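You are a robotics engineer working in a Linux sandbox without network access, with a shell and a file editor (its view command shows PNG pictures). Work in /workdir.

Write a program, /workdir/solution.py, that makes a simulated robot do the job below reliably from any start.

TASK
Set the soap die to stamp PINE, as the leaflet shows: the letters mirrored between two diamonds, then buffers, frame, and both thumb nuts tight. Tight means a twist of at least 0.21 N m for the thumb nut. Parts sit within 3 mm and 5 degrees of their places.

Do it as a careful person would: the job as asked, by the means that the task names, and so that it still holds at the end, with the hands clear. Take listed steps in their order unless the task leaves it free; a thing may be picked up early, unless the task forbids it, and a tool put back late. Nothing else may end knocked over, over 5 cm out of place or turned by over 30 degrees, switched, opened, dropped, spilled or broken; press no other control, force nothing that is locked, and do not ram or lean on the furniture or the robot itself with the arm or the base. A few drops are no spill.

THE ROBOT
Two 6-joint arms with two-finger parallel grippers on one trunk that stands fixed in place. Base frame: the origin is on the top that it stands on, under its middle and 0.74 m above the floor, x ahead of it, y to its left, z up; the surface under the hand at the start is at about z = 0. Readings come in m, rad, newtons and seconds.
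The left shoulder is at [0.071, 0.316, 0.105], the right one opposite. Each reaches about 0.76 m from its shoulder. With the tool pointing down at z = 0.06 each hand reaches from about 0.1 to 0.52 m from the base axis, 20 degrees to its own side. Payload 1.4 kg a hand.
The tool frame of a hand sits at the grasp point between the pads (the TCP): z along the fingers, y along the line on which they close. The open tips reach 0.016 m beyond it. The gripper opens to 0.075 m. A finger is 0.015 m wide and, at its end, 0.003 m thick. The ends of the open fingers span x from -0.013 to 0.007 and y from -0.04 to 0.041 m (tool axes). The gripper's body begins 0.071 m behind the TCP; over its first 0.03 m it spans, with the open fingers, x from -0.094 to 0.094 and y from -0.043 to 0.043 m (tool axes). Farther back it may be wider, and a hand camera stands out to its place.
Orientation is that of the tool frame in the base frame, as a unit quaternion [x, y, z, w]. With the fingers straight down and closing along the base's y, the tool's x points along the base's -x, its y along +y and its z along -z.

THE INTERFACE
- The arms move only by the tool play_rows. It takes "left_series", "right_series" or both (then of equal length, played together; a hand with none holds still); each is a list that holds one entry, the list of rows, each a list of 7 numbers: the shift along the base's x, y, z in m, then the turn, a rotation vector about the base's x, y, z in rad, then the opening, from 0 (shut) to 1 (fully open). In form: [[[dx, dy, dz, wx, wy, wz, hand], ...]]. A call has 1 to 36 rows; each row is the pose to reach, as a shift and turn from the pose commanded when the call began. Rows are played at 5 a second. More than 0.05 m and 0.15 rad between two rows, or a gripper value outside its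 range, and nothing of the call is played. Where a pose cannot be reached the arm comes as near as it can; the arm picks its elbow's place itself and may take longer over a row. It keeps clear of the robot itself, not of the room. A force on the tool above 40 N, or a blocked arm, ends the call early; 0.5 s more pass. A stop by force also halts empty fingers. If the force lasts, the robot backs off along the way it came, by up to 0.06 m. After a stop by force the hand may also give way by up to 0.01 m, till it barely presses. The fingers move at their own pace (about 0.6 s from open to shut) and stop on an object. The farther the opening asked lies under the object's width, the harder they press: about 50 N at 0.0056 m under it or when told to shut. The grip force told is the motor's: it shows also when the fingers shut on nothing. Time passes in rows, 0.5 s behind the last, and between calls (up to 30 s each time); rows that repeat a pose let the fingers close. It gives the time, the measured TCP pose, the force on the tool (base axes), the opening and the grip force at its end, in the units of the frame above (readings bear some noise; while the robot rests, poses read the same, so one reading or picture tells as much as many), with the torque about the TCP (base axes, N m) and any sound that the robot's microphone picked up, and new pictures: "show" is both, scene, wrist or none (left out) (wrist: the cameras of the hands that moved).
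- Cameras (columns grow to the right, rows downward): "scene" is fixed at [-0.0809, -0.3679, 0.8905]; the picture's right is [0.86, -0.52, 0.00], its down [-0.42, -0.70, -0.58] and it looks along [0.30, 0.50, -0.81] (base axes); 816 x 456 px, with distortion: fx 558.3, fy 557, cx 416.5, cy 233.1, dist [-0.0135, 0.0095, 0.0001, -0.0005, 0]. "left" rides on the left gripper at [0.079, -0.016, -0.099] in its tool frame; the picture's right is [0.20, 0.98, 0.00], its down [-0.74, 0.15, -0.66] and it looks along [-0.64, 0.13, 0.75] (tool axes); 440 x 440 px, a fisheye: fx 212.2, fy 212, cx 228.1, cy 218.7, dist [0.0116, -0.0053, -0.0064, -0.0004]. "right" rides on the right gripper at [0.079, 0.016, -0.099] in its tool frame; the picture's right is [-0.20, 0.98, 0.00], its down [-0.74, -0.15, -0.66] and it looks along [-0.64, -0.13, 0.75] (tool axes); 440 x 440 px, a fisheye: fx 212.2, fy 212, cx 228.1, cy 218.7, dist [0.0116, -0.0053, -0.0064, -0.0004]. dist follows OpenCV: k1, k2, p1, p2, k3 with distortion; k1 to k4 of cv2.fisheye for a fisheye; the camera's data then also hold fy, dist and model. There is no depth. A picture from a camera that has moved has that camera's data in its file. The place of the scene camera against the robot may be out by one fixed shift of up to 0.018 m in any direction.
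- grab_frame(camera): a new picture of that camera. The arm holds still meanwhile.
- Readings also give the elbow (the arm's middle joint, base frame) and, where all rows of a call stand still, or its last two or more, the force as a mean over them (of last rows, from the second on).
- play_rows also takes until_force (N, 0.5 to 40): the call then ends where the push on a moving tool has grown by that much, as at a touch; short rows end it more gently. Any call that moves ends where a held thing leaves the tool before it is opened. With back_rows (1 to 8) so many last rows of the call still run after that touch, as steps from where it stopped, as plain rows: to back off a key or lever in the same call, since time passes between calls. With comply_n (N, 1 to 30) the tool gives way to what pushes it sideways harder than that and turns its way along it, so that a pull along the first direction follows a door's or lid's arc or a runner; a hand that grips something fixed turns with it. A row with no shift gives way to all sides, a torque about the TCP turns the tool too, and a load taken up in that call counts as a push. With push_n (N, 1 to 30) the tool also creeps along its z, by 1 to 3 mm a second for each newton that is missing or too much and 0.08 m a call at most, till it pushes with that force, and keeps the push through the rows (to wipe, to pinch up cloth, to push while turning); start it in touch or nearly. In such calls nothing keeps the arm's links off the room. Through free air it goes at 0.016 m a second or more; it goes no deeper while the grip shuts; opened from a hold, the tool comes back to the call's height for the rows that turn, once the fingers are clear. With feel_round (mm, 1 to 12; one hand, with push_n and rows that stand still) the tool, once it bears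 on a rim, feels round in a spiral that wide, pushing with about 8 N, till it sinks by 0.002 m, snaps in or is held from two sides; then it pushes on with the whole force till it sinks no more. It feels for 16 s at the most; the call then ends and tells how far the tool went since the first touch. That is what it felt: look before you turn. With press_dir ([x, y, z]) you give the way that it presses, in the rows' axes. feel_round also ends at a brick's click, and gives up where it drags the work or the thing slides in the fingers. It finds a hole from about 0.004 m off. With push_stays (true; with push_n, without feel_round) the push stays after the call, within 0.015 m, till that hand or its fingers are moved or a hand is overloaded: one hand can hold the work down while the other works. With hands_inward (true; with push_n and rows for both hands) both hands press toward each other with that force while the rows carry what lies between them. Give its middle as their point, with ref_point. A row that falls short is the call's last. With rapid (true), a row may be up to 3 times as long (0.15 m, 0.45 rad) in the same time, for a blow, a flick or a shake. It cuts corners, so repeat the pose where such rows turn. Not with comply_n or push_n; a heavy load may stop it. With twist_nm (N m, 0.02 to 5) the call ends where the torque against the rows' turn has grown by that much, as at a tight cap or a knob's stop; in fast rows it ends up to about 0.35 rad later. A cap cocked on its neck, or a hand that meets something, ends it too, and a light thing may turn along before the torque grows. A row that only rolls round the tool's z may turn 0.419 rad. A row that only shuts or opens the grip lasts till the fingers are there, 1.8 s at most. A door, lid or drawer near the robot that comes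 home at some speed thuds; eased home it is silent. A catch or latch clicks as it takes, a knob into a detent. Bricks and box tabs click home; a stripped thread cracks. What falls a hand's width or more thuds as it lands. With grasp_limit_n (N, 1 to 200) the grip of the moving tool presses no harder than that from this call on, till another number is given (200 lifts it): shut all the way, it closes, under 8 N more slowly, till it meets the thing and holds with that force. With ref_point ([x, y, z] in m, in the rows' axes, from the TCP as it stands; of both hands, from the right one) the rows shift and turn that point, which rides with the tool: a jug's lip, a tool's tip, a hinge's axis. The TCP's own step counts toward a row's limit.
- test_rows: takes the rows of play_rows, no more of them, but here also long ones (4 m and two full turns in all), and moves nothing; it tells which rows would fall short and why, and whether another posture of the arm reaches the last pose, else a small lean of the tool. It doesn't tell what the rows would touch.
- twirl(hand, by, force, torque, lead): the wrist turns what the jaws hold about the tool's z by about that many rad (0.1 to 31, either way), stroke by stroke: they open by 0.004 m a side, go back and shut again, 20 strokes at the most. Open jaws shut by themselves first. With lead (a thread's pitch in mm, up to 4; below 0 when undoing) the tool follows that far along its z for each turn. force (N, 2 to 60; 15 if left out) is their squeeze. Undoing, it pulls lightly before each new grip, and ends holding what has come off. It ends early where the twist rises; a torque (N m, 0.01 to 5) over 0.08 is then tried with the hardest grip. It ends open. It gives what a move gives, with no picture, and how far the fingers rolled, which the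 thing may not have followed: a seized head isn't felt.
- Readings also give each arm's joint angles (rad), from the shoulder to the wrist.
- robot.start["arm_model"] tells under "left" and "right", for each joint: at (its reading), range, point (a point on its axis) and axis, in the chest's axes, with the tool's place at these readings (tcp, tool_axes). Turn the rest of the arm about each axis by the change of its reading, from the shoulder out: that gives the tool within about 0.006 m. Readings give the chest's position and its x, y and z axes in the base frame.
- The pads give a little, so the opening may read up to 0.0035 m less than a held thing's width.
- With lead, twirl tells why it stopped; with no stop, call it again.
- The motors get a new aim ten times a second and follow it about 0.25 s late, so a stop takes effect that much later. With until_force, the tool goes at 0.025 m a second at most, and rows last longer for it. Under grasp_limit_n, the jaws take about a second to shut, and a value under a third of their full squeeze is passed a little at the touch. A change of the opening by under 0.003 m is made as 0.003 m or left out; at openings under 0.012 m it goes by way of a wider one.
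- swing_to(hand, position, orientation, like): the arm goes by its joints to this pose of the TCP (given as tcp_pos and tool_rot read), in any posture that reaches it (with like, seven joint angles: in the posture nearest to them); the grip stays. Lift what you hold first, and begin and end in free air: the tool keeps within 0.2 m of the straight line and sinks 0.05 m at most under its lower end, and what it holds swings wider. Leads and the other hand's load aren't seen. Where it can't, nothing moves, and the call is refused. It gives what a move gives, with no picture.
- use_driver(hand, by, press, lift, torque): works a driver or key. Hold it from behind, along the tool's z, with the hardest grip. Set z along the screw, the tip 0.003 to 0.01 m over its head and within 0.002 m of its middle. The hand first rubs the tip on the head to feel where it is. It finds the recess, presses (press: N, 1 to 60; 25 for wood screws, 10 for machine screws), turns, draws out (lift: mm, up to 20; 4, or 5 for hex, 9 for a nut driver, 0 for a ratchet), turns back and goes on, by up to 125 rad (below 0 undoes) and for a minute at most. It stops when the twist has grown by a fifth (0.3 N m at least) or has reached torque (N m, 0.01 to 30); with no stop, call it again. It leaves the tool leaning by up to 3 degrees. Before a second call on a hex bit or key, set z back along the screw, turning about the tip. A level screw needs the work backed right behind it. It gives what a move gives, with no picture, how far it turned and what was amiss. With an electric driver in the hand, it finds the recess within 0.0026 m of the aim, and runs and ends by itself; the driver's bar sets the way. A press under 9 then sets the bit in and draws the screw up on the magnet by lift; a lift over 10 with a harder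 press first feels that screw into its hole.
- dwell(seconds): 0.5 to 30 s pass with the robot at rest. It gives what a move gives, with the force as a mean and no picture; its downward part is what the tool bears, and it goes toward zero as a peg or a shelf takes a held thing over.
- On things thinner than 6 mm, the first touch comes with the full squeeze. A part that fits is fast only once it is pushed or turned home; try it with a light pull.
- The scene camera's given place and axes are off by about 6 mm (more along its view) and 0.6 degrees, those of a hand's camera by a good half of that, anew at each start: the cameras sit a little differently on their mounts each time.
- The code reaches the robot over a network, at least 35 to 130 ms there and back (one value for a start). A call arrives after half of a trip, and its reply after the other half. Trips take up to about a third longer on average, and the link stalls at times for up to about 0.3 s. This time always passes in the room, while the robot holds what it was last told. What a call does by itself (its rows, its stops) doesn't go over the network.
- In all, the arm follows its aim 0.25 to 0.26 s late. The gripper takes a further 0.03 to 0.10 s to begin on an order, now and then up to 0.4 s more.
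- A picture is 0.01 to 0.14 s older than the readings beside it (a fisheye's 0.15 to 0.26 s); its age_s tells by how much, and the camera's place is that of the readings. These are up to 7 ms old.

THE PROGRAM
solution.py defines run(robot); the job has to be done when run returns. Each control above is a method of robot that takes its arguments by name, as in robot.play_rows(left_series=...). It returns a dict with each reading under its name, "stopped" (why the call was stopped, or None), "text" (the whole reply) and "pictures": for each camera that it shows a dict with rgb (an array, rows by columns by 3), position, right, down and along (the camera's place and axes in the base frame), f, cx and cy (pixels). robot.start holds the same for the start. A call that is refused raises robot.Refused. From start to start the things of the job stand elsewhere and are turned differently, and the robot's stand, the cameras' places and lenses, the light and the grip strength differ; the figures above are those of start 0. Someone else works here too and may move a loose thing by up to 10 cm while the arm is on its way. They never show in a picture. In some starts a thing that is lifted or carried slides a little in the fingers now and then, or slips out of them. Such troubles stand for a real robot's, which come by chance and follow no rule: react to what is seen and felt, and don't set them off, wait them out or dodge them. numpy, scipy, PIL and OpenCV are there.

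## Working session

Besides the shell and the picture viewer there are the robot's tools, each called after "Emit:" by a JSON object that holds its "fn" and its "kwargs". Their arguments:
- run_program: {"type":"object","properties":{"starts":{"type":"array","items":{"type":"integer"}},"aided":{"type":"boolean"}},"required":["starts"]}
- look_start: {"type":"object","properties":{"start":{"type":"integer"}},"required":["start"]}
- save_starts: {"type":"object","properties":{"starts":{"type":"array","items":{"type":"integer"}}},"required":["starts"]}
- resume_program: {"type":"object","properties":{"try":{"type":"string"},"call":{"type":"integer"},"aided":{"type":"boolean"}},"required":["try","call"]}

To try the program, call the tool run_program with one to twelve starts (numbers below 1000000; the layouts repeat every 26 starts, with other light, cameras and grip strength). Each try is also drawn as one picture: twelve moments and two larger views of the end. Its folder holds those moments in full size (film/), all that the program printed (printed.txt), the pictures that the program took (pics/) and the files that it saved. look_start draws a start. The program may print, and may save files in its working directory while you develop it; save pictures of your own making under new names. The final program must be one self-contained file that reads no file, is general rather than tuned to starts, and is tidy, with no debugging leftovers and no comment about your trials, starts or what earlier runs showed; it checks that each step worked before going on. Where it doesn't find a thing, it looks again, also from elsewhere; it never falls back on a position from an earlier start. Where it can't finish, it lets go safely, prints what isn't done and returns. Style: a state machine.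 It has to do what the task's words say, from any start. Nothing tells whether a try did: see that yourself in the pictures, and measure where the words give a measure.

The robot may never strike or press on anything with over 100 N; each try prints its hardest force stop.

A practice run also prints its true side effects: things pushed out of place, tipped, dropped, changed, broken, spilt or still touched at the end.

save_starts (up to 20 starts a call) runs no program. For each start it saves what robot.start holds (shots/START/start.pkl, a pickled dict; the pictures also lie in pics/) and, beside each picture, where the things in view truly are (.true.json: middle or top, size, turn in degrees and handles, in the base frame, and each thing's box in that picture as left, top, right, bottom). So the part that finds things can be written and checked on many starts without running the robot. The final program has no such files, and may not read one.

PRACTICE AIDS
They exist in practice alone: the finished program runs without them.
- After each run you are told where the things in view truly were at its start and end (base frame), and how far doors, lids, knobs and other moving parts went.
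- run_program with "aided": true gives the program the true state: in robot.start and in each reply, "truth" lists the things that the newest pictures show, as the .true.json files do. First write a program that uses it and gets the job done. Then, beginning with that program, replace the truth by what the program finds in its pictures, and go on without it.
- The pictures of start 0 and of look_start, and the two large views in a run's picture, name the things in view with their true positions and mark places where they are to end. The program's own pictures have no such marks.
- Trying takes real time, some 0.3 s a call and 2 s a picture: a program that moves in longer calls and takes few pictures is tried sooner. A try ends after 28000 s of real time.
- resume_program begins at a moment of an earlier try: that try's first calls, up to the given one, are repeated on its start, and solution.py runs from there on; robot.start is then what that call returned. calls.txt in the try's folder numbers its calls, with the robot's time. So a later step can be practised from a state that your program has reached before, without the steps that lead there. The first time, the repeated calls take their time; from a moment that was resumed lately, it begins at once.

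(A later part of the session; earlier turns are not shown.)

Emit:
{"fn": "run_program", "kwargs": {"starts": [200,201,202,203,204,205,206,207,222,223], "aided": true}}

```text
start 200: the program ran to its end; ended at 1926 s after 1311 calls; force stops 0; side effects: none; picture: runs/037_start200/film.png
truly, at the start (base frame, m): letter n type block middle [0.321, 0.22, 0.019], turned -85.0 degrees; diamond type block middle [0.323, 0.164, 0.019], turned -90.0 degrees; letter p type block middle [0.324, 0.108, 0.019], turned 90.0 degrees; letter e type block middle [0.385, 0.166, 0.019], turned -92.0 degrees; letter i type block middle [0.386, 0.11, 0.019], turned -87.0 degrees; diamond type block middle [0.448, 0.111, 0.019], turned -84.0 degrees; die frame middle [0.307, -0.511, 0.017], turned -81.0 degrees; rubber buffer middle [0.162, -0.376, 0.014], turned -10.0 degrees; rubber buffer middle [0.167, -0.457, 0.014], turned -75.0 degrees; thumb nut middle [0.181, -0.511, 0.016], turned -75.0 degrees; thumb nut middle [0.208, -0.595, 0.012], turned 90.0 degrees; letter l type block middle [0.383, 0.221, 0.019], turned -86.0 degrees; letter t type block middle [0.445, 0.223, 0.019], turned 93.0 degrees; letter h type block middle [0.446, 0.167, 0.019], turned -91.0 degrees; type tray middle [0.385, 0.166, 0.006], turned -88.0 degrees; frame rest middle [0.307, -0.511, 0.007], turned -81.0 degrees
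truly, at the end (base frame, m): letter n type block middle [0.321, 0.22, 0.019], turned -85.0 degrees; diamond type block middle [0.323, 0.164, 0.019], turned -90.0 degrees; letter p type block middle [0.324, 0.108, 0.019], turned 90.0 degrees; letter e type block middle [0.385, 0.166, 0.019], turned -92.0 degrees; letter i type block middle [0.386, 0.11, 0.019], turned -87.0 degrees; diamond type block middle [0.448, 0.111, 0.019], turned -84.0 degrees; die frame middle [0.307, -0.511, 0.017], turned -81.0 degrees; rubber buffer middle [0.32, -0.249, 0.026], turned -9.0 degrees; thumb nut middle [0.213, -0.518, 0.013], turned 38.0 degrees; peg board middle [0.174, -0.483, 0.008], turned -76.0 degrees; frame rest middle [0.307, -0.511, 0.007], turned -81.0 degrees; letter l type block middle [0.383, 0.221, 0.019], turned -86.0 degrees; letter t type block middle [0.445, 0.223, 0.019], turned 93.0 degrees; type tray middle [0.385, 0.166, 0.006], turned -88.0 degrees; letter h type block middle [0.446, 0.167, 0.019], turned -91.0 degrees; tall cup middle [0.67, 0.4, 0.048], turned -90.0 degrees
left buffer: the part has slipped out
left thumb nut: the part has slipped out
left thumb nut: the part has slipped out
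right thumb nut: the part is not to be seen
right thumb nut: the part is not to be seen
right thumb nut: the part is not to be seen
right thumb nut: the part is not to be seen
Not done: right thumb nut, tightening the left thumb nut, tightening the right thumb nut.

start 201: the program ran to its end; ended at 762 s after 476 calls; force stops 0; side effects: none; picture: runs/037_start201/film.png
truly, at the start (base frame, m): letter n type block middle [0.253, 0.598, 0.019], turned -58.0 degrees; diamond type block middle [0.28, 0.55, 0.019], turned -63.0 degrees; letter p type block middle [0.308, 0.501, 0.019], turned 117.0 degrees; letter e type block middle [0.334, 0.58, 0.019], turned -65.0 degrees; letter i type block middle [0.362, 0.531, 0.019], turned -60.0 degrees; diamond type block middle [0.416, 0.561, 0.019], turned -57.0 degrees; die frame middle [0.377, -0.039, 0.017], turned -96.0 degrees; rubber buffer middle [0.246, -0.001, 0.014], turned -112.0 degrees; rubber buffer middle [0.225, -0.053, 0.014], turned -112.0 degrees; thumb nut middle [0.204, -0.105, 0.016], turned -112.0 degrees; thumb nut middle [0.153, -0.184, 0.01], turned -14.0 degrees; letter l type block middle [0.307, 0.629, 0.019], turned -59.0 degrees; type tray middle [0.334, 0.58, 0.006], turned -61.0 degrees; letter t type block middle [0.361, 0.659, 0.019], turned 120.0 degrees; letter h type block middle [0.388, 0.61, 0.019], turned -64.0 degrees; herb soap bar middle [0.65, -0.27, 0.018], turned -82.0 degrees
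truly, at the end (base frame, m): letter n type block middle [0.253, 0.598, 0.019], turned -58.0 degrees; diamond type block middle [0.28, 0.55, 0.019], turned -63.0 degrees; letter p type block middle [0.308, 0.501, 0.019], turned 117.0 degrees; letter e type block middle [0.334, 0.58, 0.019], turned -65.0 degrees; letter i type block middle [0.362, 0.531, 0.019], turned -60.0 degrees; diamond type block middle [0.416, 0.561, 0.019], turned -57.0 degrees; die frame middle [0.377, -0.039, 0.017], turned -96.0 degrees; rubber buffer middle [0.32, 0.35, 0.026], turned -38.0 degrees; rubber buffer middle [0.319, 0.15, 0.026], turned -76.0 degrees; thumb nut middle [0.32, 0.35, 0.052], turned -161.0 degrees; thumb nut middle [0.32, 0.15, 0.052], turned -59.0 degrees; type tray middle [0.334, 0.58, 0.006], turned -61.0 degrees; letter l type block middle [0.307, 0.629, 0.019], turned -59.0 degrees; letter h type block middle [0.388, 0.61, 0.019], turned -64.0 degrees; letter t type block middle [0.361, 0.659, 0.019], turned 120.0 degrees; peg board middle [0.228, -0.053, 0.008], turned -112.0 degrees
left buffer: the part has slipped out
left thumb nut: the part has slipped out
left thumb nut: the part has slipped out
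right thumb nut: the part has slipped out
right thumb nut: the part has slipped out
Not done: tightening the left thumb nut, tightening the right thumb nut.

start 202: the program ran to its end; ended at 681 s after 481 calls; force stops 0; side effects: none; picture: runs/037_start202/film.png
truly, at the start (base frame, m): letter n type block middle [0.188, 0.096, 0.019], turned -81.0 degrees; diamond type block middle [0.194, 0.04, 0.019], turned -86.0 degrees; letter p type block middle [0.2, -0.016, 0.019], turned 94.0 degrees; letter e type block middle [0.256, 0.047, 0.019], turned -88.0 degrees; letter i type block middle [0.262, -0.009, 0.019], turned -83.0 degrees; diamond type block middle [0.323, -0.002, 0.019], turned -80.0 degrees; die frame middle [0.338, -0.559, 0.017], turned -77.0 degrees; rubber buffer middle [0.151, -0.485, 0.014], turned -73.0 degrees; rubber buffer middle [0.168, -0.539, 0.014], turned -73.0 degrees; thumb nut middle [0.184, -0.592, 0.016], turned -73.0 degrees; thumb nut middle [0.205, -0.678, 0.012], turned -149.0 degrees; soap die leaflet middle [0.589, -0.318, 0.133], turned -89.0 degrees; letter t type block middle [0.311, 0.109, 0.019], turned 97.0 degrees; letter l type block middle [0.249, 0.103, 0.019], turned -82.0 degrees; letter h type block middle [0.317, 0.054, 0.019], turned -87.0 degrees; tall cup middle [0.67, 0.3, 0.048], turned -90.0 degrees
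truly, at the end (base frame, m): letter n type block middle [0.188, 0.096, 0.019], turned -81.0 degrees; diamond type block middle [0.194, 0.04, 0.019], turned -86.0 degrees; letter p type block middle [0.2, -0.016, 0.019], turned 94.0 degrees; letter e type block middle [0.256, 0.047, 0.019], turned -88.0 degrees; letter i type block middle [0.262, -0.009, 0.019], turned -83.0 degrees; diamond type block middle [0.323, -0.002, 0.019], turned -80.0 degrees; die frame middle [0.338, -0.559, 0.017], turned -77.0 degrees; rubber buffer middle [0.321, -0.15, 0.026], turned 177.0 degrees; rubber buffer middle [0.32, -0.35, 0.026], turned -21.0 degrees; thumb nut middle [0.32, -0.35, 0.052], turned 150.0 degrees; thumb nut middle [0.32, -0.15, 0.052], turned 111.0 degrees; peg board middle [0.175, -0.565, 0.008], turned -73.0 degrees; frame rest middle [0.338, -0.559, 0.007], turned -77.0 degrees; letter l type block middle [0.249, 0.103, 0.019], turned -82.0 degrees; letter t type block middle [0.311, 0.109, 0.019], turned 97.0 degrees; soap die leaflet middle [0.589, -0.318, 0.133], turned -89.0 degrees
left buffer: the part has slipped out
left thumb nut: the part has slipped out
left thumb nut: the part is not where it was
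left thumb nut: the part has slipped out
right thumb nut: the part has slipped out
right thumb nut: the part has slipped out
Not done: tightening the left thumb nut, tightening the right thumb nut.

start 203: the program ran to its end; ended at 500 s after 347 calls; force stops 0; side effects: none; picture: runs/037_start203/film.png
truly, at the start (base frame, m): letter n type block middle [0.15, 0.011, 0.019], turned -58.0 degrees; diamond type block middle [0.178, -0.038, 0.019], turned -63.0 degrees; letter p type block middle [0.206, -0.086, 0.019], turned 117.0 degrees; letter e type block middle [0.232, -0.007, 0.019], turned -65.0 degrees; letter i type block middle [0.26, -0.056, 0.019], turned -60.0 degrees; diamond type block middle [0.313, -0.025, 0.019], turned -57.0 degrees; die frame middle [0.326, -0.551, 0.017], turned -113.0 degrees; rubber buffer middle [0.106, -0.524, 0.014], turned -104.0 degrees; rubber buffer middle [0.112, -0.565, 0.014], turned -136.0 degrees; thumb nut middle [0.08, -0.633, 0.016], turned -104.0 degrees; thumb nut middle [0.067, -0.687, 0.016], turned -104.0 degrees; soap die leaflet middle [0.579, -0.429, 0.133], turned -94.0 degrees; tall cup middle [0.62, 0.25, 0.048], turned -90.0 degrees; letter t type block middle [0.258, 0.072, 0.019], turned 120.0 degrees; frame rest middle [0.326, -0.551, 0.007], turned -113.0 degrees; letter h type block middle [0.286, 0.023, 0.019], turned -64.0 degrees
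truly, at the end (base frame, m): letter n type block middle [0.15, 0.011, 0.019], turned -58.0 degrees; diamond type block middle [0.178, -0.038, 0.019], turned -63.0 degrees; letter p type block middle [0.206, -0.086, 0.019], turned 117.0 degrees; letter e type block middle [0.232, -0.007, 0.019], turned -65.0 degrees; letter i type block middle [0.26, -0.056, 0.019], turned -60.0 degrees; diamond type block middle [0.313, -0.025, 0.019], turned -57.0 degrees; die frame middle [0.326, -0.551, 0.017], turned -113.0 degrees; rubber buffer middle [0.269, -0.2, 0.026], turned 53.0 degrees; rubber buffer middle [0.27, -0.4, 0.026], turned -57.0 degrees; thumb nut middle [0.27, -0.2, 0.052], turned -155.0 degrees; thumb nut middle [0.27, -0.4, 0.052], turned 112.0 degrees; frame rest middle [0.326, -0.551, 0.007], turned -113.0 degrees; peg board middle [0.086, -0.605, 0.008], turned -104.0 degrees; soap die leaflet middle [0.579, -0.429, 0.133], turned -94.0 degrees; letter t type block middle [0.258, 0.072, 0.019], turned 120.0 degrees; letter l type block middle [0.204, 0.042, 0.019], turned -59.0 degrees
left buffer: the part has slipped out
left thumb nut: the part has slipped out
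right thumb nut: the part has slipped out
right thumb nut: the part has slipped out
Not done: tightening the left thumb nut, tightening the right thumb nut.

start 204: the program ran to its end; ended at 804 s after 521 calls; force stops 0; side effects: none; picture: runs/037_start204/film.png
truly, at the start (base frame, m): letter n type block middle [0.142, -0.004, 0.019], turned -54.0 degrees; diamond type block middle [0.173, -0.052, 0.019], turned -59.0 degrees; letter p type block middle [0.203, -0.099, 0.019], turned 121.0 degrees; letter e type block middle [0.225, -0.018, 0.019], turned -61.0 degrees; letter i type block middle [0.255, -0.065, 0.019], turned -56.0 degrees; diamond type block middle [0.307, -0.031, 0.019], turned -53.0 degrees; die frame middle [0.432, -0.567, 0.017], turned -101.0 degrees; rubber buffer middle [0.173, -0.478, 0.014], turned -66.0 degrees; rubber buffer middle [0.196, -0.529, 0.014], turned -66.0 degrees; thumb nut middle [0.218, -0.58, 0.016], turned -66.0 degrees; thumb nut middle [0.235, -0.644, 0.016], turned -49.0 degrees; soap die leaflet middle [0.607, -0.259, 0.133], turned -89.0 degrees; tall cup middle [0.67, 0.3, 0.048], turned -90.0 degrees; letter t type block middle [0.247, 0.063, 0.019], turned 124.0 degrees; frame rest middle [0.432, -0.567, 0.007], turned -101.0 degrees; letter h type block middle [0.277, 0.016, 0.019], turned -60.0 degrees
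truly, at the end (base frame, m): letter n type block middle [0.142, -0.004, 0.019], turned -54.0 degrees; diamond type block middle [0.173, -0.052, 0.019], turned -59.0 degrees; letter p type block middle [0.203, -0.099, 0.019], turned 121.0 degrees; letter e type block middle [0.225, -0.018, 0.019], turned -61.0 degrees; letter i type block middle [0.255, -0.065, 0.019], turned -56.0 degrees; diamond type block middle [0.307, -0.031, 0.019], turned -53.0 degrees; die frame middle [0.432, -0.567, 0.017], turned -101.0 degrees; rubber buffer middle [0.32, -0.15, 0.026], turned 8.0 degrees; rubber buffer middle [0.32, -0.35, 0.026], turned -29.0 degrees; thumb nut middle [0.32, -0.35, 0.052], turned 169.0 degrees; thumb nut middle [0.32, -0.15, 0.052], turned -150.0 degrees; peg board middle [0.208, -0.556, 0.008], turned -66.0 degrees; frame rest middle [0.432, -0.567, 0.007], turned -101.0 degrees; letter t type block middle [0.247, 0.063, 0.019], turned 124.0 degrees; soap die leaflet middle [0.607, -0.259, 0.133], turned -89.0 degrees; letter l type block middle [0.195, 0.029, 0.019], turned -55.0 degrees
left buffer: the part has slipped out
left thumb nut: the part has slipped out
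right thumb nut: the part has slipped out
right thumb nut: the part has slipped out
right thumb nut: the part is not where it was
Not done: tightening the left thumb nut, tightening the right thumb nut.

start 205: the program ran to its end; ended at 625 s after 432 calls; force stops 0; side effects: none; picture: runs/037_start205/film.png
truly, at the start (base frame, m): letter n type block middle [0.239, 0.091, 0.019], turned -80.0 degrees; diamond type block middle [0.246, 0.036, 0.019], turned -85.0 degrees; letter p type block middle [0.253, -0.02, 0.019], turned 95.0 degrees; letter e type block middle [0.308, 0.044, 0.019], turned -87.0 degrees; letter i type block middle [0.315, -0.012, 0.019], turned -82.0 degrees; diamond type block middle [0.376, -0.004, 0.019], turned -79.0 degrees; die frame middle [0.327, -0.559, 0.017], turned -106.0 degrees; rubber buffer middle [0.156, -0.329, 0.01], turned 7.0 degrees; rubber buffer middle [0.185, -0.419, 0.014], turned -76.0 degrees; thumb nut middle [0.199, -0.473, 0.016], turned -76.0 degrees; thumb nut middle [0.212, -0.528, 0.016], turned -76.0 degrees; peg board middle [0.192, -0.446, 0.008], turned -76.0 degrees; frame rest middle [0.327, -0.559, 0.007], turned -106.0 degrees; letter t type block middle [0.362, 0.107, 0.019], turned 98.0 degrees; letter l type block middle [0.301, 0.099, 0.019], turned -81.0 degrees; letter h type block middle [0.369, 0.051, 0.019], turned -86.0 degrees
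truly, at the end (base frame, m): letter n type block middle [0.239, 0.091, 0.019], turned -80.0 degrees; diamond type block middle [0.246, 0.036, 0.019], turned -85.0 degrees; letter p type block middle [0.253, -0.02, 0.019], turned 95.0 degrees; letter e type block middle [0.308, 0.044, 0.019], turned -87.0 degrees; letter i type block middle [0.315, -0.012, 0.019], turned -82.0 degrees; diamond type block middle [0.376, -0.004, 0.019], turned -79.0 degrees; die frame middle [0.327, -0.559, 0.017], turned -106.0 degrees; rubber buffer middle [0.32, -0.15, 0.026], turned -170.0 degrees; rubber buffer middle [0.32, -0.35, 0.026], turned -25.0 degrees; thumb nut middle [0.32, -0.15, 0.052], turned -176.0 degrees; thumb nut middle [0.32, -0.35, 0.052], turned 49.0 degrees; peg board middle [0.186, -0.446, 0.008], turned -74.0 degrees; frame rest middle [0.327, -0.559, 0.007], turned -106.0 degrees; letter l type block middle [0.301, 0.099, 0.019], turned -81.0 degrees; letter t type block middle [0.362, 0.107, 0.019], turned 98.0 degrees; type tray middle [0.308, 0.044, 0.006], turned -83.0 degrees
left buffer: the part has slipped out
left thumb nut: the part has slipped out
right thumb nut: the part has slipped out
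right thumb nut: the part has slipped out
Not done: tightening the left thumb nut, tightening the right thumb nut.

start 206: the program ran to its end; ended at 2430 s after 1105 calls; force stops 0; side effects: none; picture: runs/037_start206/film.png
truly, at the start (base frame, m): letter n type block middle [0.19, 0.476, 0.019], turned -67.0 degrees; diamond type block middle [0.209, 0.423, 0.019], turned -72.0 degrees; letter p type block middle [0.228, 0.371, 0.019], turned 108.0 degrees; letter e type block middle [0.267, 0.445, 0.019], turned -74.0 degrees; letter i type block middle [0.287, 0.392, 0.019], turned -69.0 degrees; diamond type block middle [0.345, 0.413, 0.019], turned -66.0 degrees; die frame middle [0.372, -0.195, 0.017], turned -101.0 degrees; rubber buffer middle [0.26, -0.063, 0.014], turned -90.0 degrees; rubber buffer middle [0.26, -0.119, 0.014], turned -90.0 degrees; thumb nut middle [0.245, -0.211, 0.016], turned 71.0 degrees; thumb nut middle [0.182, -0.157, 0.008], turned 77.0 degrees; frame rest middle [0.372, -0.195, 0.007], turned -101.0 degrees; letter l type block middle [0.248, 0.497, 0.019], turned -68.0 degrees; letter t type block middle [0.306, 0.519, 0.019], turned 111.0 degrees; type tray middle [0.267, 0.445, 0.006], turned -70.0 degrees; letter h type block middle [0.326, 0.466, 0.019], turned -73.0 degrees
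truly, at the end (base frame, m): letter n type block middle [0.19, 0.476, 0.019], turned -67.0 degrees; diamond type block middle [0.209, 0.423, 0.019], turned -72.0 degrees; letter p type block middle [0.228, 0.371, 0.019], turned 108.0 degrees; letter e type block middle [0.267, 0.445, 0.019], turned -74.0 degrees; letter i type block middle [0.287, 0.392, 0.019], turned -69.0 degrees; diamond type block middle [0.345, 0.413, 0.019], turned -66.0 degrees; die frame middle [0.372, -0.195, 0.017], turned -101.0 degrees; rubber buffer middle [0.32, 0.25, 0.026], turned -20.0 degrees; rubber buffer middle [0.319, 0.05, 0.026], turned -88.0 degrees; thumb nut middle [0.32, 0.25, 0.052], turned -21.0 degrees; thumb nut middle [0.32, 0.05, 0.052], turned 46.0 degrees; type tray middle [0.267, 0.445, 0.006], turned -70.0 degrees; letter l type block middle [0.248, 0.497, 0.019], turned -68.0 degrees; letter h type block middle [0.326, 0.466, 0.019], turned -73.0 degrees; letter t type block middle [0.306, 0.519, 0.019], turned 111.0 degrees; frame rest middle [0.372, -0.195, 0.007], turned -101.0 degrees
left buffer: the part has slipped out
left thumb nut: the part has slipped out
left thumb nut: the part has slipped out
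right thumb nut: the part has slipped out
right thumb nut: the part has slipped out
right thumb nut: the fingers have missed the part
right thumb nut: there is no way to take the part
right thumb nut: the part is not to be seen
Not done: tightening the left thumb nut, tightening the right thumb nut.

start 207: the program ran to its end; ended at 604 s after 405 calls; force stops 0; side effects: none; picture: runs/037_start207/film.png
truly, at the start (base frame, m): letter n type block middle [0.207, 0.103, 0.019], turned -121.0 degrees; diamond type block middle [0.176, 0.057, 0.019], turned -126.0 degrees; letter p type block middle [0.145, 0.01, 0.019], turned 54.0 degrees; letter e type block middle [0.228, 0.022, 0.019], turned -128.0 degrees; letter i type block middle [0.197, -0.024, 0.019], turned -123.0 degrees; diamond type block middle [0.248, -0.059, 0.019], turned -120.0 degrees; die frame middle [0.435, -0.559, 0.017], turned -89.0 degrees; rubber buffer middle [0.221, -0.432, 0.014], turned -121.0 degrees; rubber buffer middle [0.192, -0.48, 0.014], turned -121.0 degrees; thumb nut middle [0.163, -0.528, 0.016], turned -121.0 degrees; thumb nut middle [0.134, -0.576, 0.016], turned -121.0 degrees; soap die leaflet middle [0.571, -0.165, 0.133], turned -92.0 degrees; tall cup middle [0.67, 0.3, 0.048], turned -90.0 degrees; letter l type block middle [0.259, 0.069, 0.019], turned -122.0 degrees; frame rest middle [0.435, -0.559, 0.007], turned -89.0 degrees; letter t type block middle [0.31, 0.035, 0.019], turned 57.0 degrees
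truly, at the end (base frame, m): letter n type block middle [0.207, 0.103, 0.019], turned -121.0 degrees; diamond type block middle [0.176, 0.057, 0.019], turned -126.0 degrees; letter p type block middle [0.145, 0.01, 0.019], turned 54.0 degrees; letter e type block middle [0.228, 0.022, 0.019], turned -128.0 degrees; letter i type block middle [0.197, -0.024, 0.019], turned -123.0 degrees; diamond type block middle [0.248, -0.059, 0.019], turned -120.0 degrees; die frame middle [0.435, -0.559, 0.017], turned -89.0 degrees; rubber buffer middle [0.319, -0.15, 0.026], turned -51.0 degrees; rubber buffer middle [0.32, -0.35, 0.026], turned -74.0 degrees; thumb nut middle [0.32, -0.15, 0.052], turned 26.0 degrees; thumb nut middle [0.32, -0.35, 0.052], turned 49.0 degrees; peg board middle [0.177, -0.504, 0.008], turned -121.0 degrees; frame rest middle [0.435, -0.559, 0.007], turned -89.0 degrees; letter l type block middle [0.259, 0.069, 0.019], turned -122.0 degrees; letter t type block middle [0.31, 0.035, 0.019], turned 57.0 degrees; type tray middle [0.228, 0.022, 0.006], turned -124.0 degrees
left buffer: the part has slipped out
left thumb nut: the part has slipped out
right thumb nut: the part has slipped out
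right thumb nut: the part is not where it was
right thumb nut: the part has slipped out
Not done: tightening the left thumb nut, tightening the right thumb nut.

start 222: the program ran to its end; ended at 858 s after 552 calls; force stops 0; side effects: none; picture: runs/037_start222/film.png
truly, at the start (base frame, m): letter n type block middle [0.119, 0.074, 0.019], turned -25.0 degrees; diamond type block middle [0.168, 0.047, 0.019], turned -30.0 degrees; letter p type block middle [0.218, 0.021, 0.019], turned 150.0 degrees; letter e type block middle [0.198, 0.102, 0.019], turned -32.0 degrees; letter i type block middle [0.247, 0.076, 0.019], turned -27.0 degrees; diamond type block middle [0.276, 0.13, 0.019], turned -24.0 degrees; die frame middle [0.636, -0.33, 0.017], turned -51.0 degrees; rubber buffer middle [0.37, -0.349, 0.014], turned 46.0 degrees; rubber buffer middle [0.421, -0.354, 0.014], turned -58.0 degrees; thumb nut middle [0.491, -0.382, 0.016], turned -12.0 degrees; thumb nut middle [0.546, -0.393, 0.016], turned -12.0 degrees; peg board middle [0.463, -0.376, 0.008], turned -12.0 degrees; letter h type block middle [0.227, 0.157, 0.019], turned -31.0 degrees; letter t type block middle [0.177, 0.183, 0.019], turned 153.0 degrees; frame rest middle [0.636, -0.33, 0.007], turned -51.0 degrees; tall cup middle [0.226, 0.509, 0.048], turned -45.0 degrees
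truly, at the end (base frame, m): letter n type block middle [0.119, 0.074, 0.019], turned -25.0 degrees; diamond type block middle [0.168, 0.047, 0.019], turned -30.0 degrees; letter p type block middle [0.218, 0.021, 0.019], turned 150.0 degrees; letter e type block middle [0.198, 0.102, 0.019], turned -32.0 degrees; letter i type block middle [0.247, 0.076, 0.019], turned -27.0 degrees; diamond type block middle [0.276, 0.13, 0.019], turned -24.0 degrees; die frame middle [0.636, -0.33, 0.017], turned -51.0 degrees; rubber buffer middle [0.296, -0.057, 0.026], turned 101.0 degrees; rubber buffer middle [0.438, -0.198, 0.026], turned -50.0 degrees; thumb nut middle [0.297, -0.057, 0.052], turned 136.0 degrees; thumb nut middle [0.438, -0.198, 0.052], turned 159.0 degrees; tall cup middle [0.226, 0.509, 0.048], turned -45.0 degrees; peg board middle [0.463, -0.376, 0.008], turned -12.0 degrees; letter t type block middle [0.177, 0.183, 0.019], turned 153.0 degrees; letter h type block middle [0.227, 0.157, 0.019], turned -31.0 degrees; letter l type block middle [0.148, 0.128, 0.019], turned -26.0 degrees
left buffer: the part has slipped out
left thumb nut: the part has slipped out
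left thumb nut: the part has slipped out
right thumb nut: the part has slipped out
right thumb nut: stopped in row 6 (right hand): the held thing left the tool; the commanded pose is now the measured one
right thumb nut: the part has slipped out
Not done: tightening the left thumb nut, tightening the right thumb nut.

start 223: the program ran to its end; ended at 883 s after 523 calls; force stops 0; side effects: none; picture: runs/037_start223/film.png
truly, at the start (base frame, m): letter n type block middle [0.235, 0.458, 0.019], turned -62.0 degrees; diamond type block middle [0.258, 0.407, 0.019], turned -67.0 degrees; letter p type block middle [0.282, 0.357, 0.019], turned 113.0 degrees; letter e type block middle [0.315, 0.433, 0.019], turned -69.0 degrees; letter i type block middle [0.338, 0.382, 0.019], turned -64.0 degrees; diamond type block middle [0.395, 0.408, 0.019], turned -61.0 degrees; die frame middle [0.405, -0.055, 0.017], turned -98.0 degrees; rubber buffer middle [0.131, 0.001, 0.014], turned -115.0 degrees; rubber buffer middle [0.135, -0.064, 0.014], turned -71.0 degrees; thumb nut middle [0.154, -0.117, 0.016], turned -71.0 degrees; thumb nut middle [0.196, -0.178, 0.016], turned 22.0 degrees; letter l type block middle [0.291, 0.484, 0.019], turned -63.0 degrees; letter t type block middle [0.348, 0.51, 0.019], turned 116.0 degrees; type tray middle [0.315, 0.433, 0.006], turned -65.0 degrees; letter h type block middle [0.371, 0.459, 0.019], turned -68.0 degrees; frame rest middle [0.405, -0.055, 0.007], turned -98.0 degrees
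truly, at the end (base frame, m): 
left buffer: the part has slipped out
left thumb nut: the part has slipped out
left thumb nut: stopped in row 10 (right hand): the held thing left the tool; the commanded pose is now the measured one
left thumb nut: the part has slipped out
right thumb nut: the part has slipped out
right thumb nut: the part has slipped out
Not done: tightening the left thumb nut, tightening the right thumb nut.
```

```bash
cd /workdir && cp tmp/solution_036.py solution.py; ls runs | tail -10
```

```text
037_start200
037_start201
037_start202
037_start203
037_start204
037_start205
037_start206
037_start207
037_start222
037_start223
```

```bash
cd /workdir && cmp solution.py tmp/solution_036.py && echo same && wc -l solution.py && ls runs | tail -15 && grep -h "END" runs/037_start*/log.txt | head -60
```

```text
same
2428 solution.py
036_start135
036_start136
036_start137
036_start138
036_start139
037_start200
037_start201
037_start202
037_start203
037_start204
037_start205
037_start206
037_start207
037_start222
037_start223
END left thumb nut [([320, -50, 52], 26.0, 0)]
END left thumb nut [([320, 350, 52], -161.0, 0)]
END right thumb nut [([320, 150, 52], -59.0, 0)]
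END left thumb nut [([320, -150, 52], 111.0, 0)]
END right thumb nut [([320, -350, 52], 150.0, 0)]
END left thumb nut [([270, -200, 52], -155.0, 0)]
END right thumb nut [([270, -400, 52], 112.0, 0)]
END left thumb nut [([320, -150, 52], -150.0, 0)]
END right thumb nut [([320, -350, 52], 169.0, 0)]
END left thumb nut [([320, -150, 52], -176.0, 0)]
END right thumb nut [([320, -350, 52], 49.0, 0)]
END left thumb nut [([320, 250, 52], -21.0, 0)]
END right thumb nut [([320, 50, 52], 46.0, 0)]
END left thumb nut [([320, -150, 52], 26.0, 0)]
END right thumb nut [([320, -350, 52], 49.0, 0)]
END left thumb nut [([297, -57, 52], 136.0, 0)]
END right thumb nut [([438, -198, 52], 159.0, 0)]
END left thumb nut [([154, -117, 16], -71.0, 0)]
END right thumb nut [([154, -117, 16], -71.0, 0)]
```

```bash
cd /workdir; ls runs/037_start200
```

```text
calls.txt
film
film.png
log.pkl
log.txt
pics
printed.txt
solution.py
state_129.pkl
state_163.pkl
state_184.pkl
state_244.pkl
state_309.pkl
state_515.pkl
state_70.pkl
state_830.pkl
state_92.pkl
state_992.pkl
```

```bash
cd /workdir && cat runs/037_start200/printed.txt | head -40; cut -c1-220 runs/037_start200/log.txt | tail -90
```

```text
left buffer: the part has slipped out
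left thumb nut: the part has slipped out
left thumb nut: the part has slipped out
right thumb nut: the part is not to be seen
right thumb nut: the part is not to be seen
right thumb nut: the part is not to be seen
right thumb nut: the part is not to be seen
Not done: right thumb nut, tightening the left thumb nut, tightening the right thumb nut.
     held 180 -0.1 0.2 -1.2 0.1 0.1 0.0 0.75/52 | slid -0.4 0.1 -0.8 0.1 0.2 0.0 0.75/52  tz -1 tilt 0
DROP left thumb nut [196,-559,74]
  !! left thumb nut: the part has slipped out
184 302s left thum carry FAILED 0.75/52 off 0.2 -0.1 -0.5 0.2 0.2 -0.0
184 302s left thum recover 
196 320s left thum search ['[209,-596,12]', '[215,-520,11]']
202 329s left thum examine thumb nut [208,-595,13] lean 44 0.76/184 [([208, -595, 12], 89.0, 44)]
204 329s left thum plan thumb nut w30 right RELAY cost 5.6 lean -38 x -8 [208,-595,13]->[180,0,16] tilt 44->25 j6 23 0
209 341s left thum reach -0.3 0.0 0.6 -0.0 -0.0 -0.1 0.69/92 moved -0.8 0.4 -1.5 0.5 0.3 -0.1
212 346s left thum grasp held -0.3 0.0 1.2 0.0 -0.2 0.0 0.70/92 open 0.0288 F 57.3
     held 213 -0.1 -0.0 1.2 0.1 -0.3 -0.0 0.58/53 | slid 0.6 0.1 -0.4 -0.0 -3.2 0.0 0.69/53  tz 1 tilt 45
     held 215 -0.2 0.0 1.2 0.0 -0.4 -0.0 0.54/53 | slid 1.0 0.1 -0.4 0.0 -0.4 -0.0 0.57/53  tz 1 tilt 26
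219 363s left thum lay_down [([177, 0, 8], -102.0, 0)]
226 380s left thum examine thumb nut [179,1,8] lean 0 0.81/182 [([177, 0, 8], -102.0, 0)]
229 384s left thum plan thumb nut w30 right final cost 0.0 lean -0 x 0 [179,1,8]->[321,-49,45] tilt 0->0 j6 2 5
236 398s left thum reach -0.1 -0.9 -0.6 -0.1 0.1 0.0 0.84/90 moved -1.1 0.6 -0.1 -0.0 -0.0 -0.1
239 402s left thum grasp held -0.1 0.0 -0.6 0.0 -0.2 0.0 0.73/90 open 0.0288 F 57.0
     held 240 -0.0 0.3 -0.6 0.1 -0.1 -0.0 0.82/56 | slid -0.2 0.2 -0.3 0.1 0.0 -0.0 0.82/56  tz 0 tilt 0
DROP left thumb nut [177,7,72]
  !! left thumb nut: the part has slipped out
244 406s left thum carry FAILED 0.82/56 off -0.2 0.2 -0.3 -0.2 -0.0 0.0
244 406s left thum recover 
248 419s left thum search ['[215,-520,11]', '[187,-8,7]']
255 433s left thum examine thumb nut [187,-8,8] lean 0 0.74/184 [([185, -9, 8], -103.0, 0)]
257 433s left thum plan thumb nut w30 right final cost 0.0 lean -0 x 0 [187,-8,8]->[321,-49,45] tilt 0->0 j6 1 5
262 442s left thum reach -0.7 0.7 0.1 -0.1 -0.0 0.2 0.83/90 moved -0.4 -0.5 -0.1 -0.0 -0.0 0.1
265 446s left thum grasp held 0.5 0.0 -0.2 0.0 -0.3 0.0 0.79/90 open 0.0288 F 56.9
     held 266 0.5 0.2 -0.2 0.1 -0.1 -0.0 0.84/55 | slid 0.7 0.3 -0.4 0.1 0.4 -0.0 0.85/55  tz -0 tilt 0
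     held 268 0.4 0.1 -0.2 0.1 -0.2 -0.0 0.85/55 | slid 0.0 -0.0 0.3 0.0 -0.6 -0.0 0.86/55  tz -1 tilt 0
     held 270 0.4 0.1 -0.2 0.1 -0.2 -0.0 0.78/55 | slid 0.2 0.1 0.2 0.1 -0.3 -0.0 0.78/55  tz -0 tilt 1
270 452s left thum aim miss -0.5 0.2 17.5 -0.3 0.3 -0.2
   dab -5.1 5.0 14.6 0.3 -0.5 0.1 rim 14 Fz 4.8
   felt 1.1
     held 276 -0.5 -0.1 0.9 0.1 -0.5 -0.0 0.79/55 | slid -0.7 -0.1 1.0 0.1 -1.1 -0.0 0.80/56  tz 1 tilt 1
   dab 0.4 0.8 13.4 0.2 -0.4 -0.1 rim 14 Fz 2.3
   dab -1.3 -0.3 13.3 0.1 -0.0 0.1 rim 14 Fz 2.7
     held 286 -0.4 -0.1 0.8 0.1 -0.4 -0.0 0.77/55 | slid -0.4 -0.0 0.7 0.1 -0.9 -0.0 0.77/55  tz 1 tilt 0
   dab 1.4 0.1 7.4 0.2 0.0 0.0 rim 14 Fz 0.9
308 502s left thum start_thread 
309 502s left thum check 0.77/90 off 0.6 -0.4 1.1 -0.1 -0.9 -0.2 [([320, -50, 52], 26.0, 0)]
315 512s right thu examine thumb nut NONE at [215,-520,11]
349 556s right thu search ['[329,-87,14]']
356 571s right thu examine thumb nut NONE at [329,-87,14]
393 622s right thu search ['[319,-115,14]']
400 636s right thu examine thumb nut NONE at [319,-115,14]
450 706s right thu search ['[371,-30,14]']
456 715s right thu examine thumb nut [321,-48,52] lean 1 0.84/132 [([320, -50, 52], 26.0, 0)]
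  !! right thumb nut: the part is not to be seen
515 798s right thu search FAILED 0.42/94 off 6.0 0.8 -0.5 -3.6 -4.1 -0.5
515 798s right thu recover 
562 859s right thu search ['[349,-1,13]']
568 868s right thu examine thumb nut NONE at [349,-1,13]
580 890s right thu search ['[214,-520,11]']
586 899s right thu examine thumb nut NONE at [214,-520,11]
636 965s right thu search ['[354,-17,15]']
642 976s right thu examine thumb nut NONE at [354,-17,15]
698 1052s right thu search ['[320,-6,14]']
704 1062s right thu examine thumb nut NONE at [320,-6,14]
763 1144s right thu search ['[325,10,15]']
770 1160s right thu examine thumb nut NONE at [325,10,15]
  !! right thumb nut: the part is not to be seen
830 1241s right thu search FAILED 0.50/106 off 9.2 -1.9 5.0 1.4 4.1 60.6
830 1241s right thu recover 
864 1285s right thu search ['[328,-87,15]']
871 1300s right thu examine thumb nut NONE at [328,-87,15]
883 1321s right thu search ['[213,-520,11]']
889 1330s right thu examine thumb nut NONE at [213,-520,11]
926 1379s right thu search ['[317,-114,14]']
933 1393s right thu examine thumb nut NONE at [317,-114,14]
  !! right thumb nut: the part is not to be seen
992 1475s right thu search FAILED 0.49/106 off 4.1 2.5 -1.3 5.0 7.8 -13.9
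992 1475s right thu recover 
1004 1493s right thu search ['[213,-519,12]']
1010 1502s right thu examine thumb nut NONE at [213,-519,12]
1057 1564s right thu search ['[349,-1,13]']
1063 1573s right thu examine thumb nut NONE at [349,-1,13]
1113 1642s right thu search ['[354,-17,14]']
1119 1652s right thu examine thumb nut NONE at [354,-17,14]
1178 1733s right thu search ['[324,8,15]']
1185 1749s right thu examine thumb nut NONE at [324,8,15]
1242 1825s right thu search ['[320,-8,14]']
1248 1835s right thu examine thumb nut NONE at [320,-8,14]
  !! right thumb nut: the part is not to be seen
1307 1916s right thu search FAILED 0.60/74 off -0.4 -3.5 -0.0 0.0 -0.0 -0.1
1307 1916s right thu recover 
END left thumb nut [([320, -50, 52], 26.0, 0)]
1311 1926s right thu finish 
  !! Not done: right thumb nut, tightening the left thumb nut, tightening the right thumb nut.
1311 1926s right thu report 
real 1669 s, cpu 126 s pics 414
```

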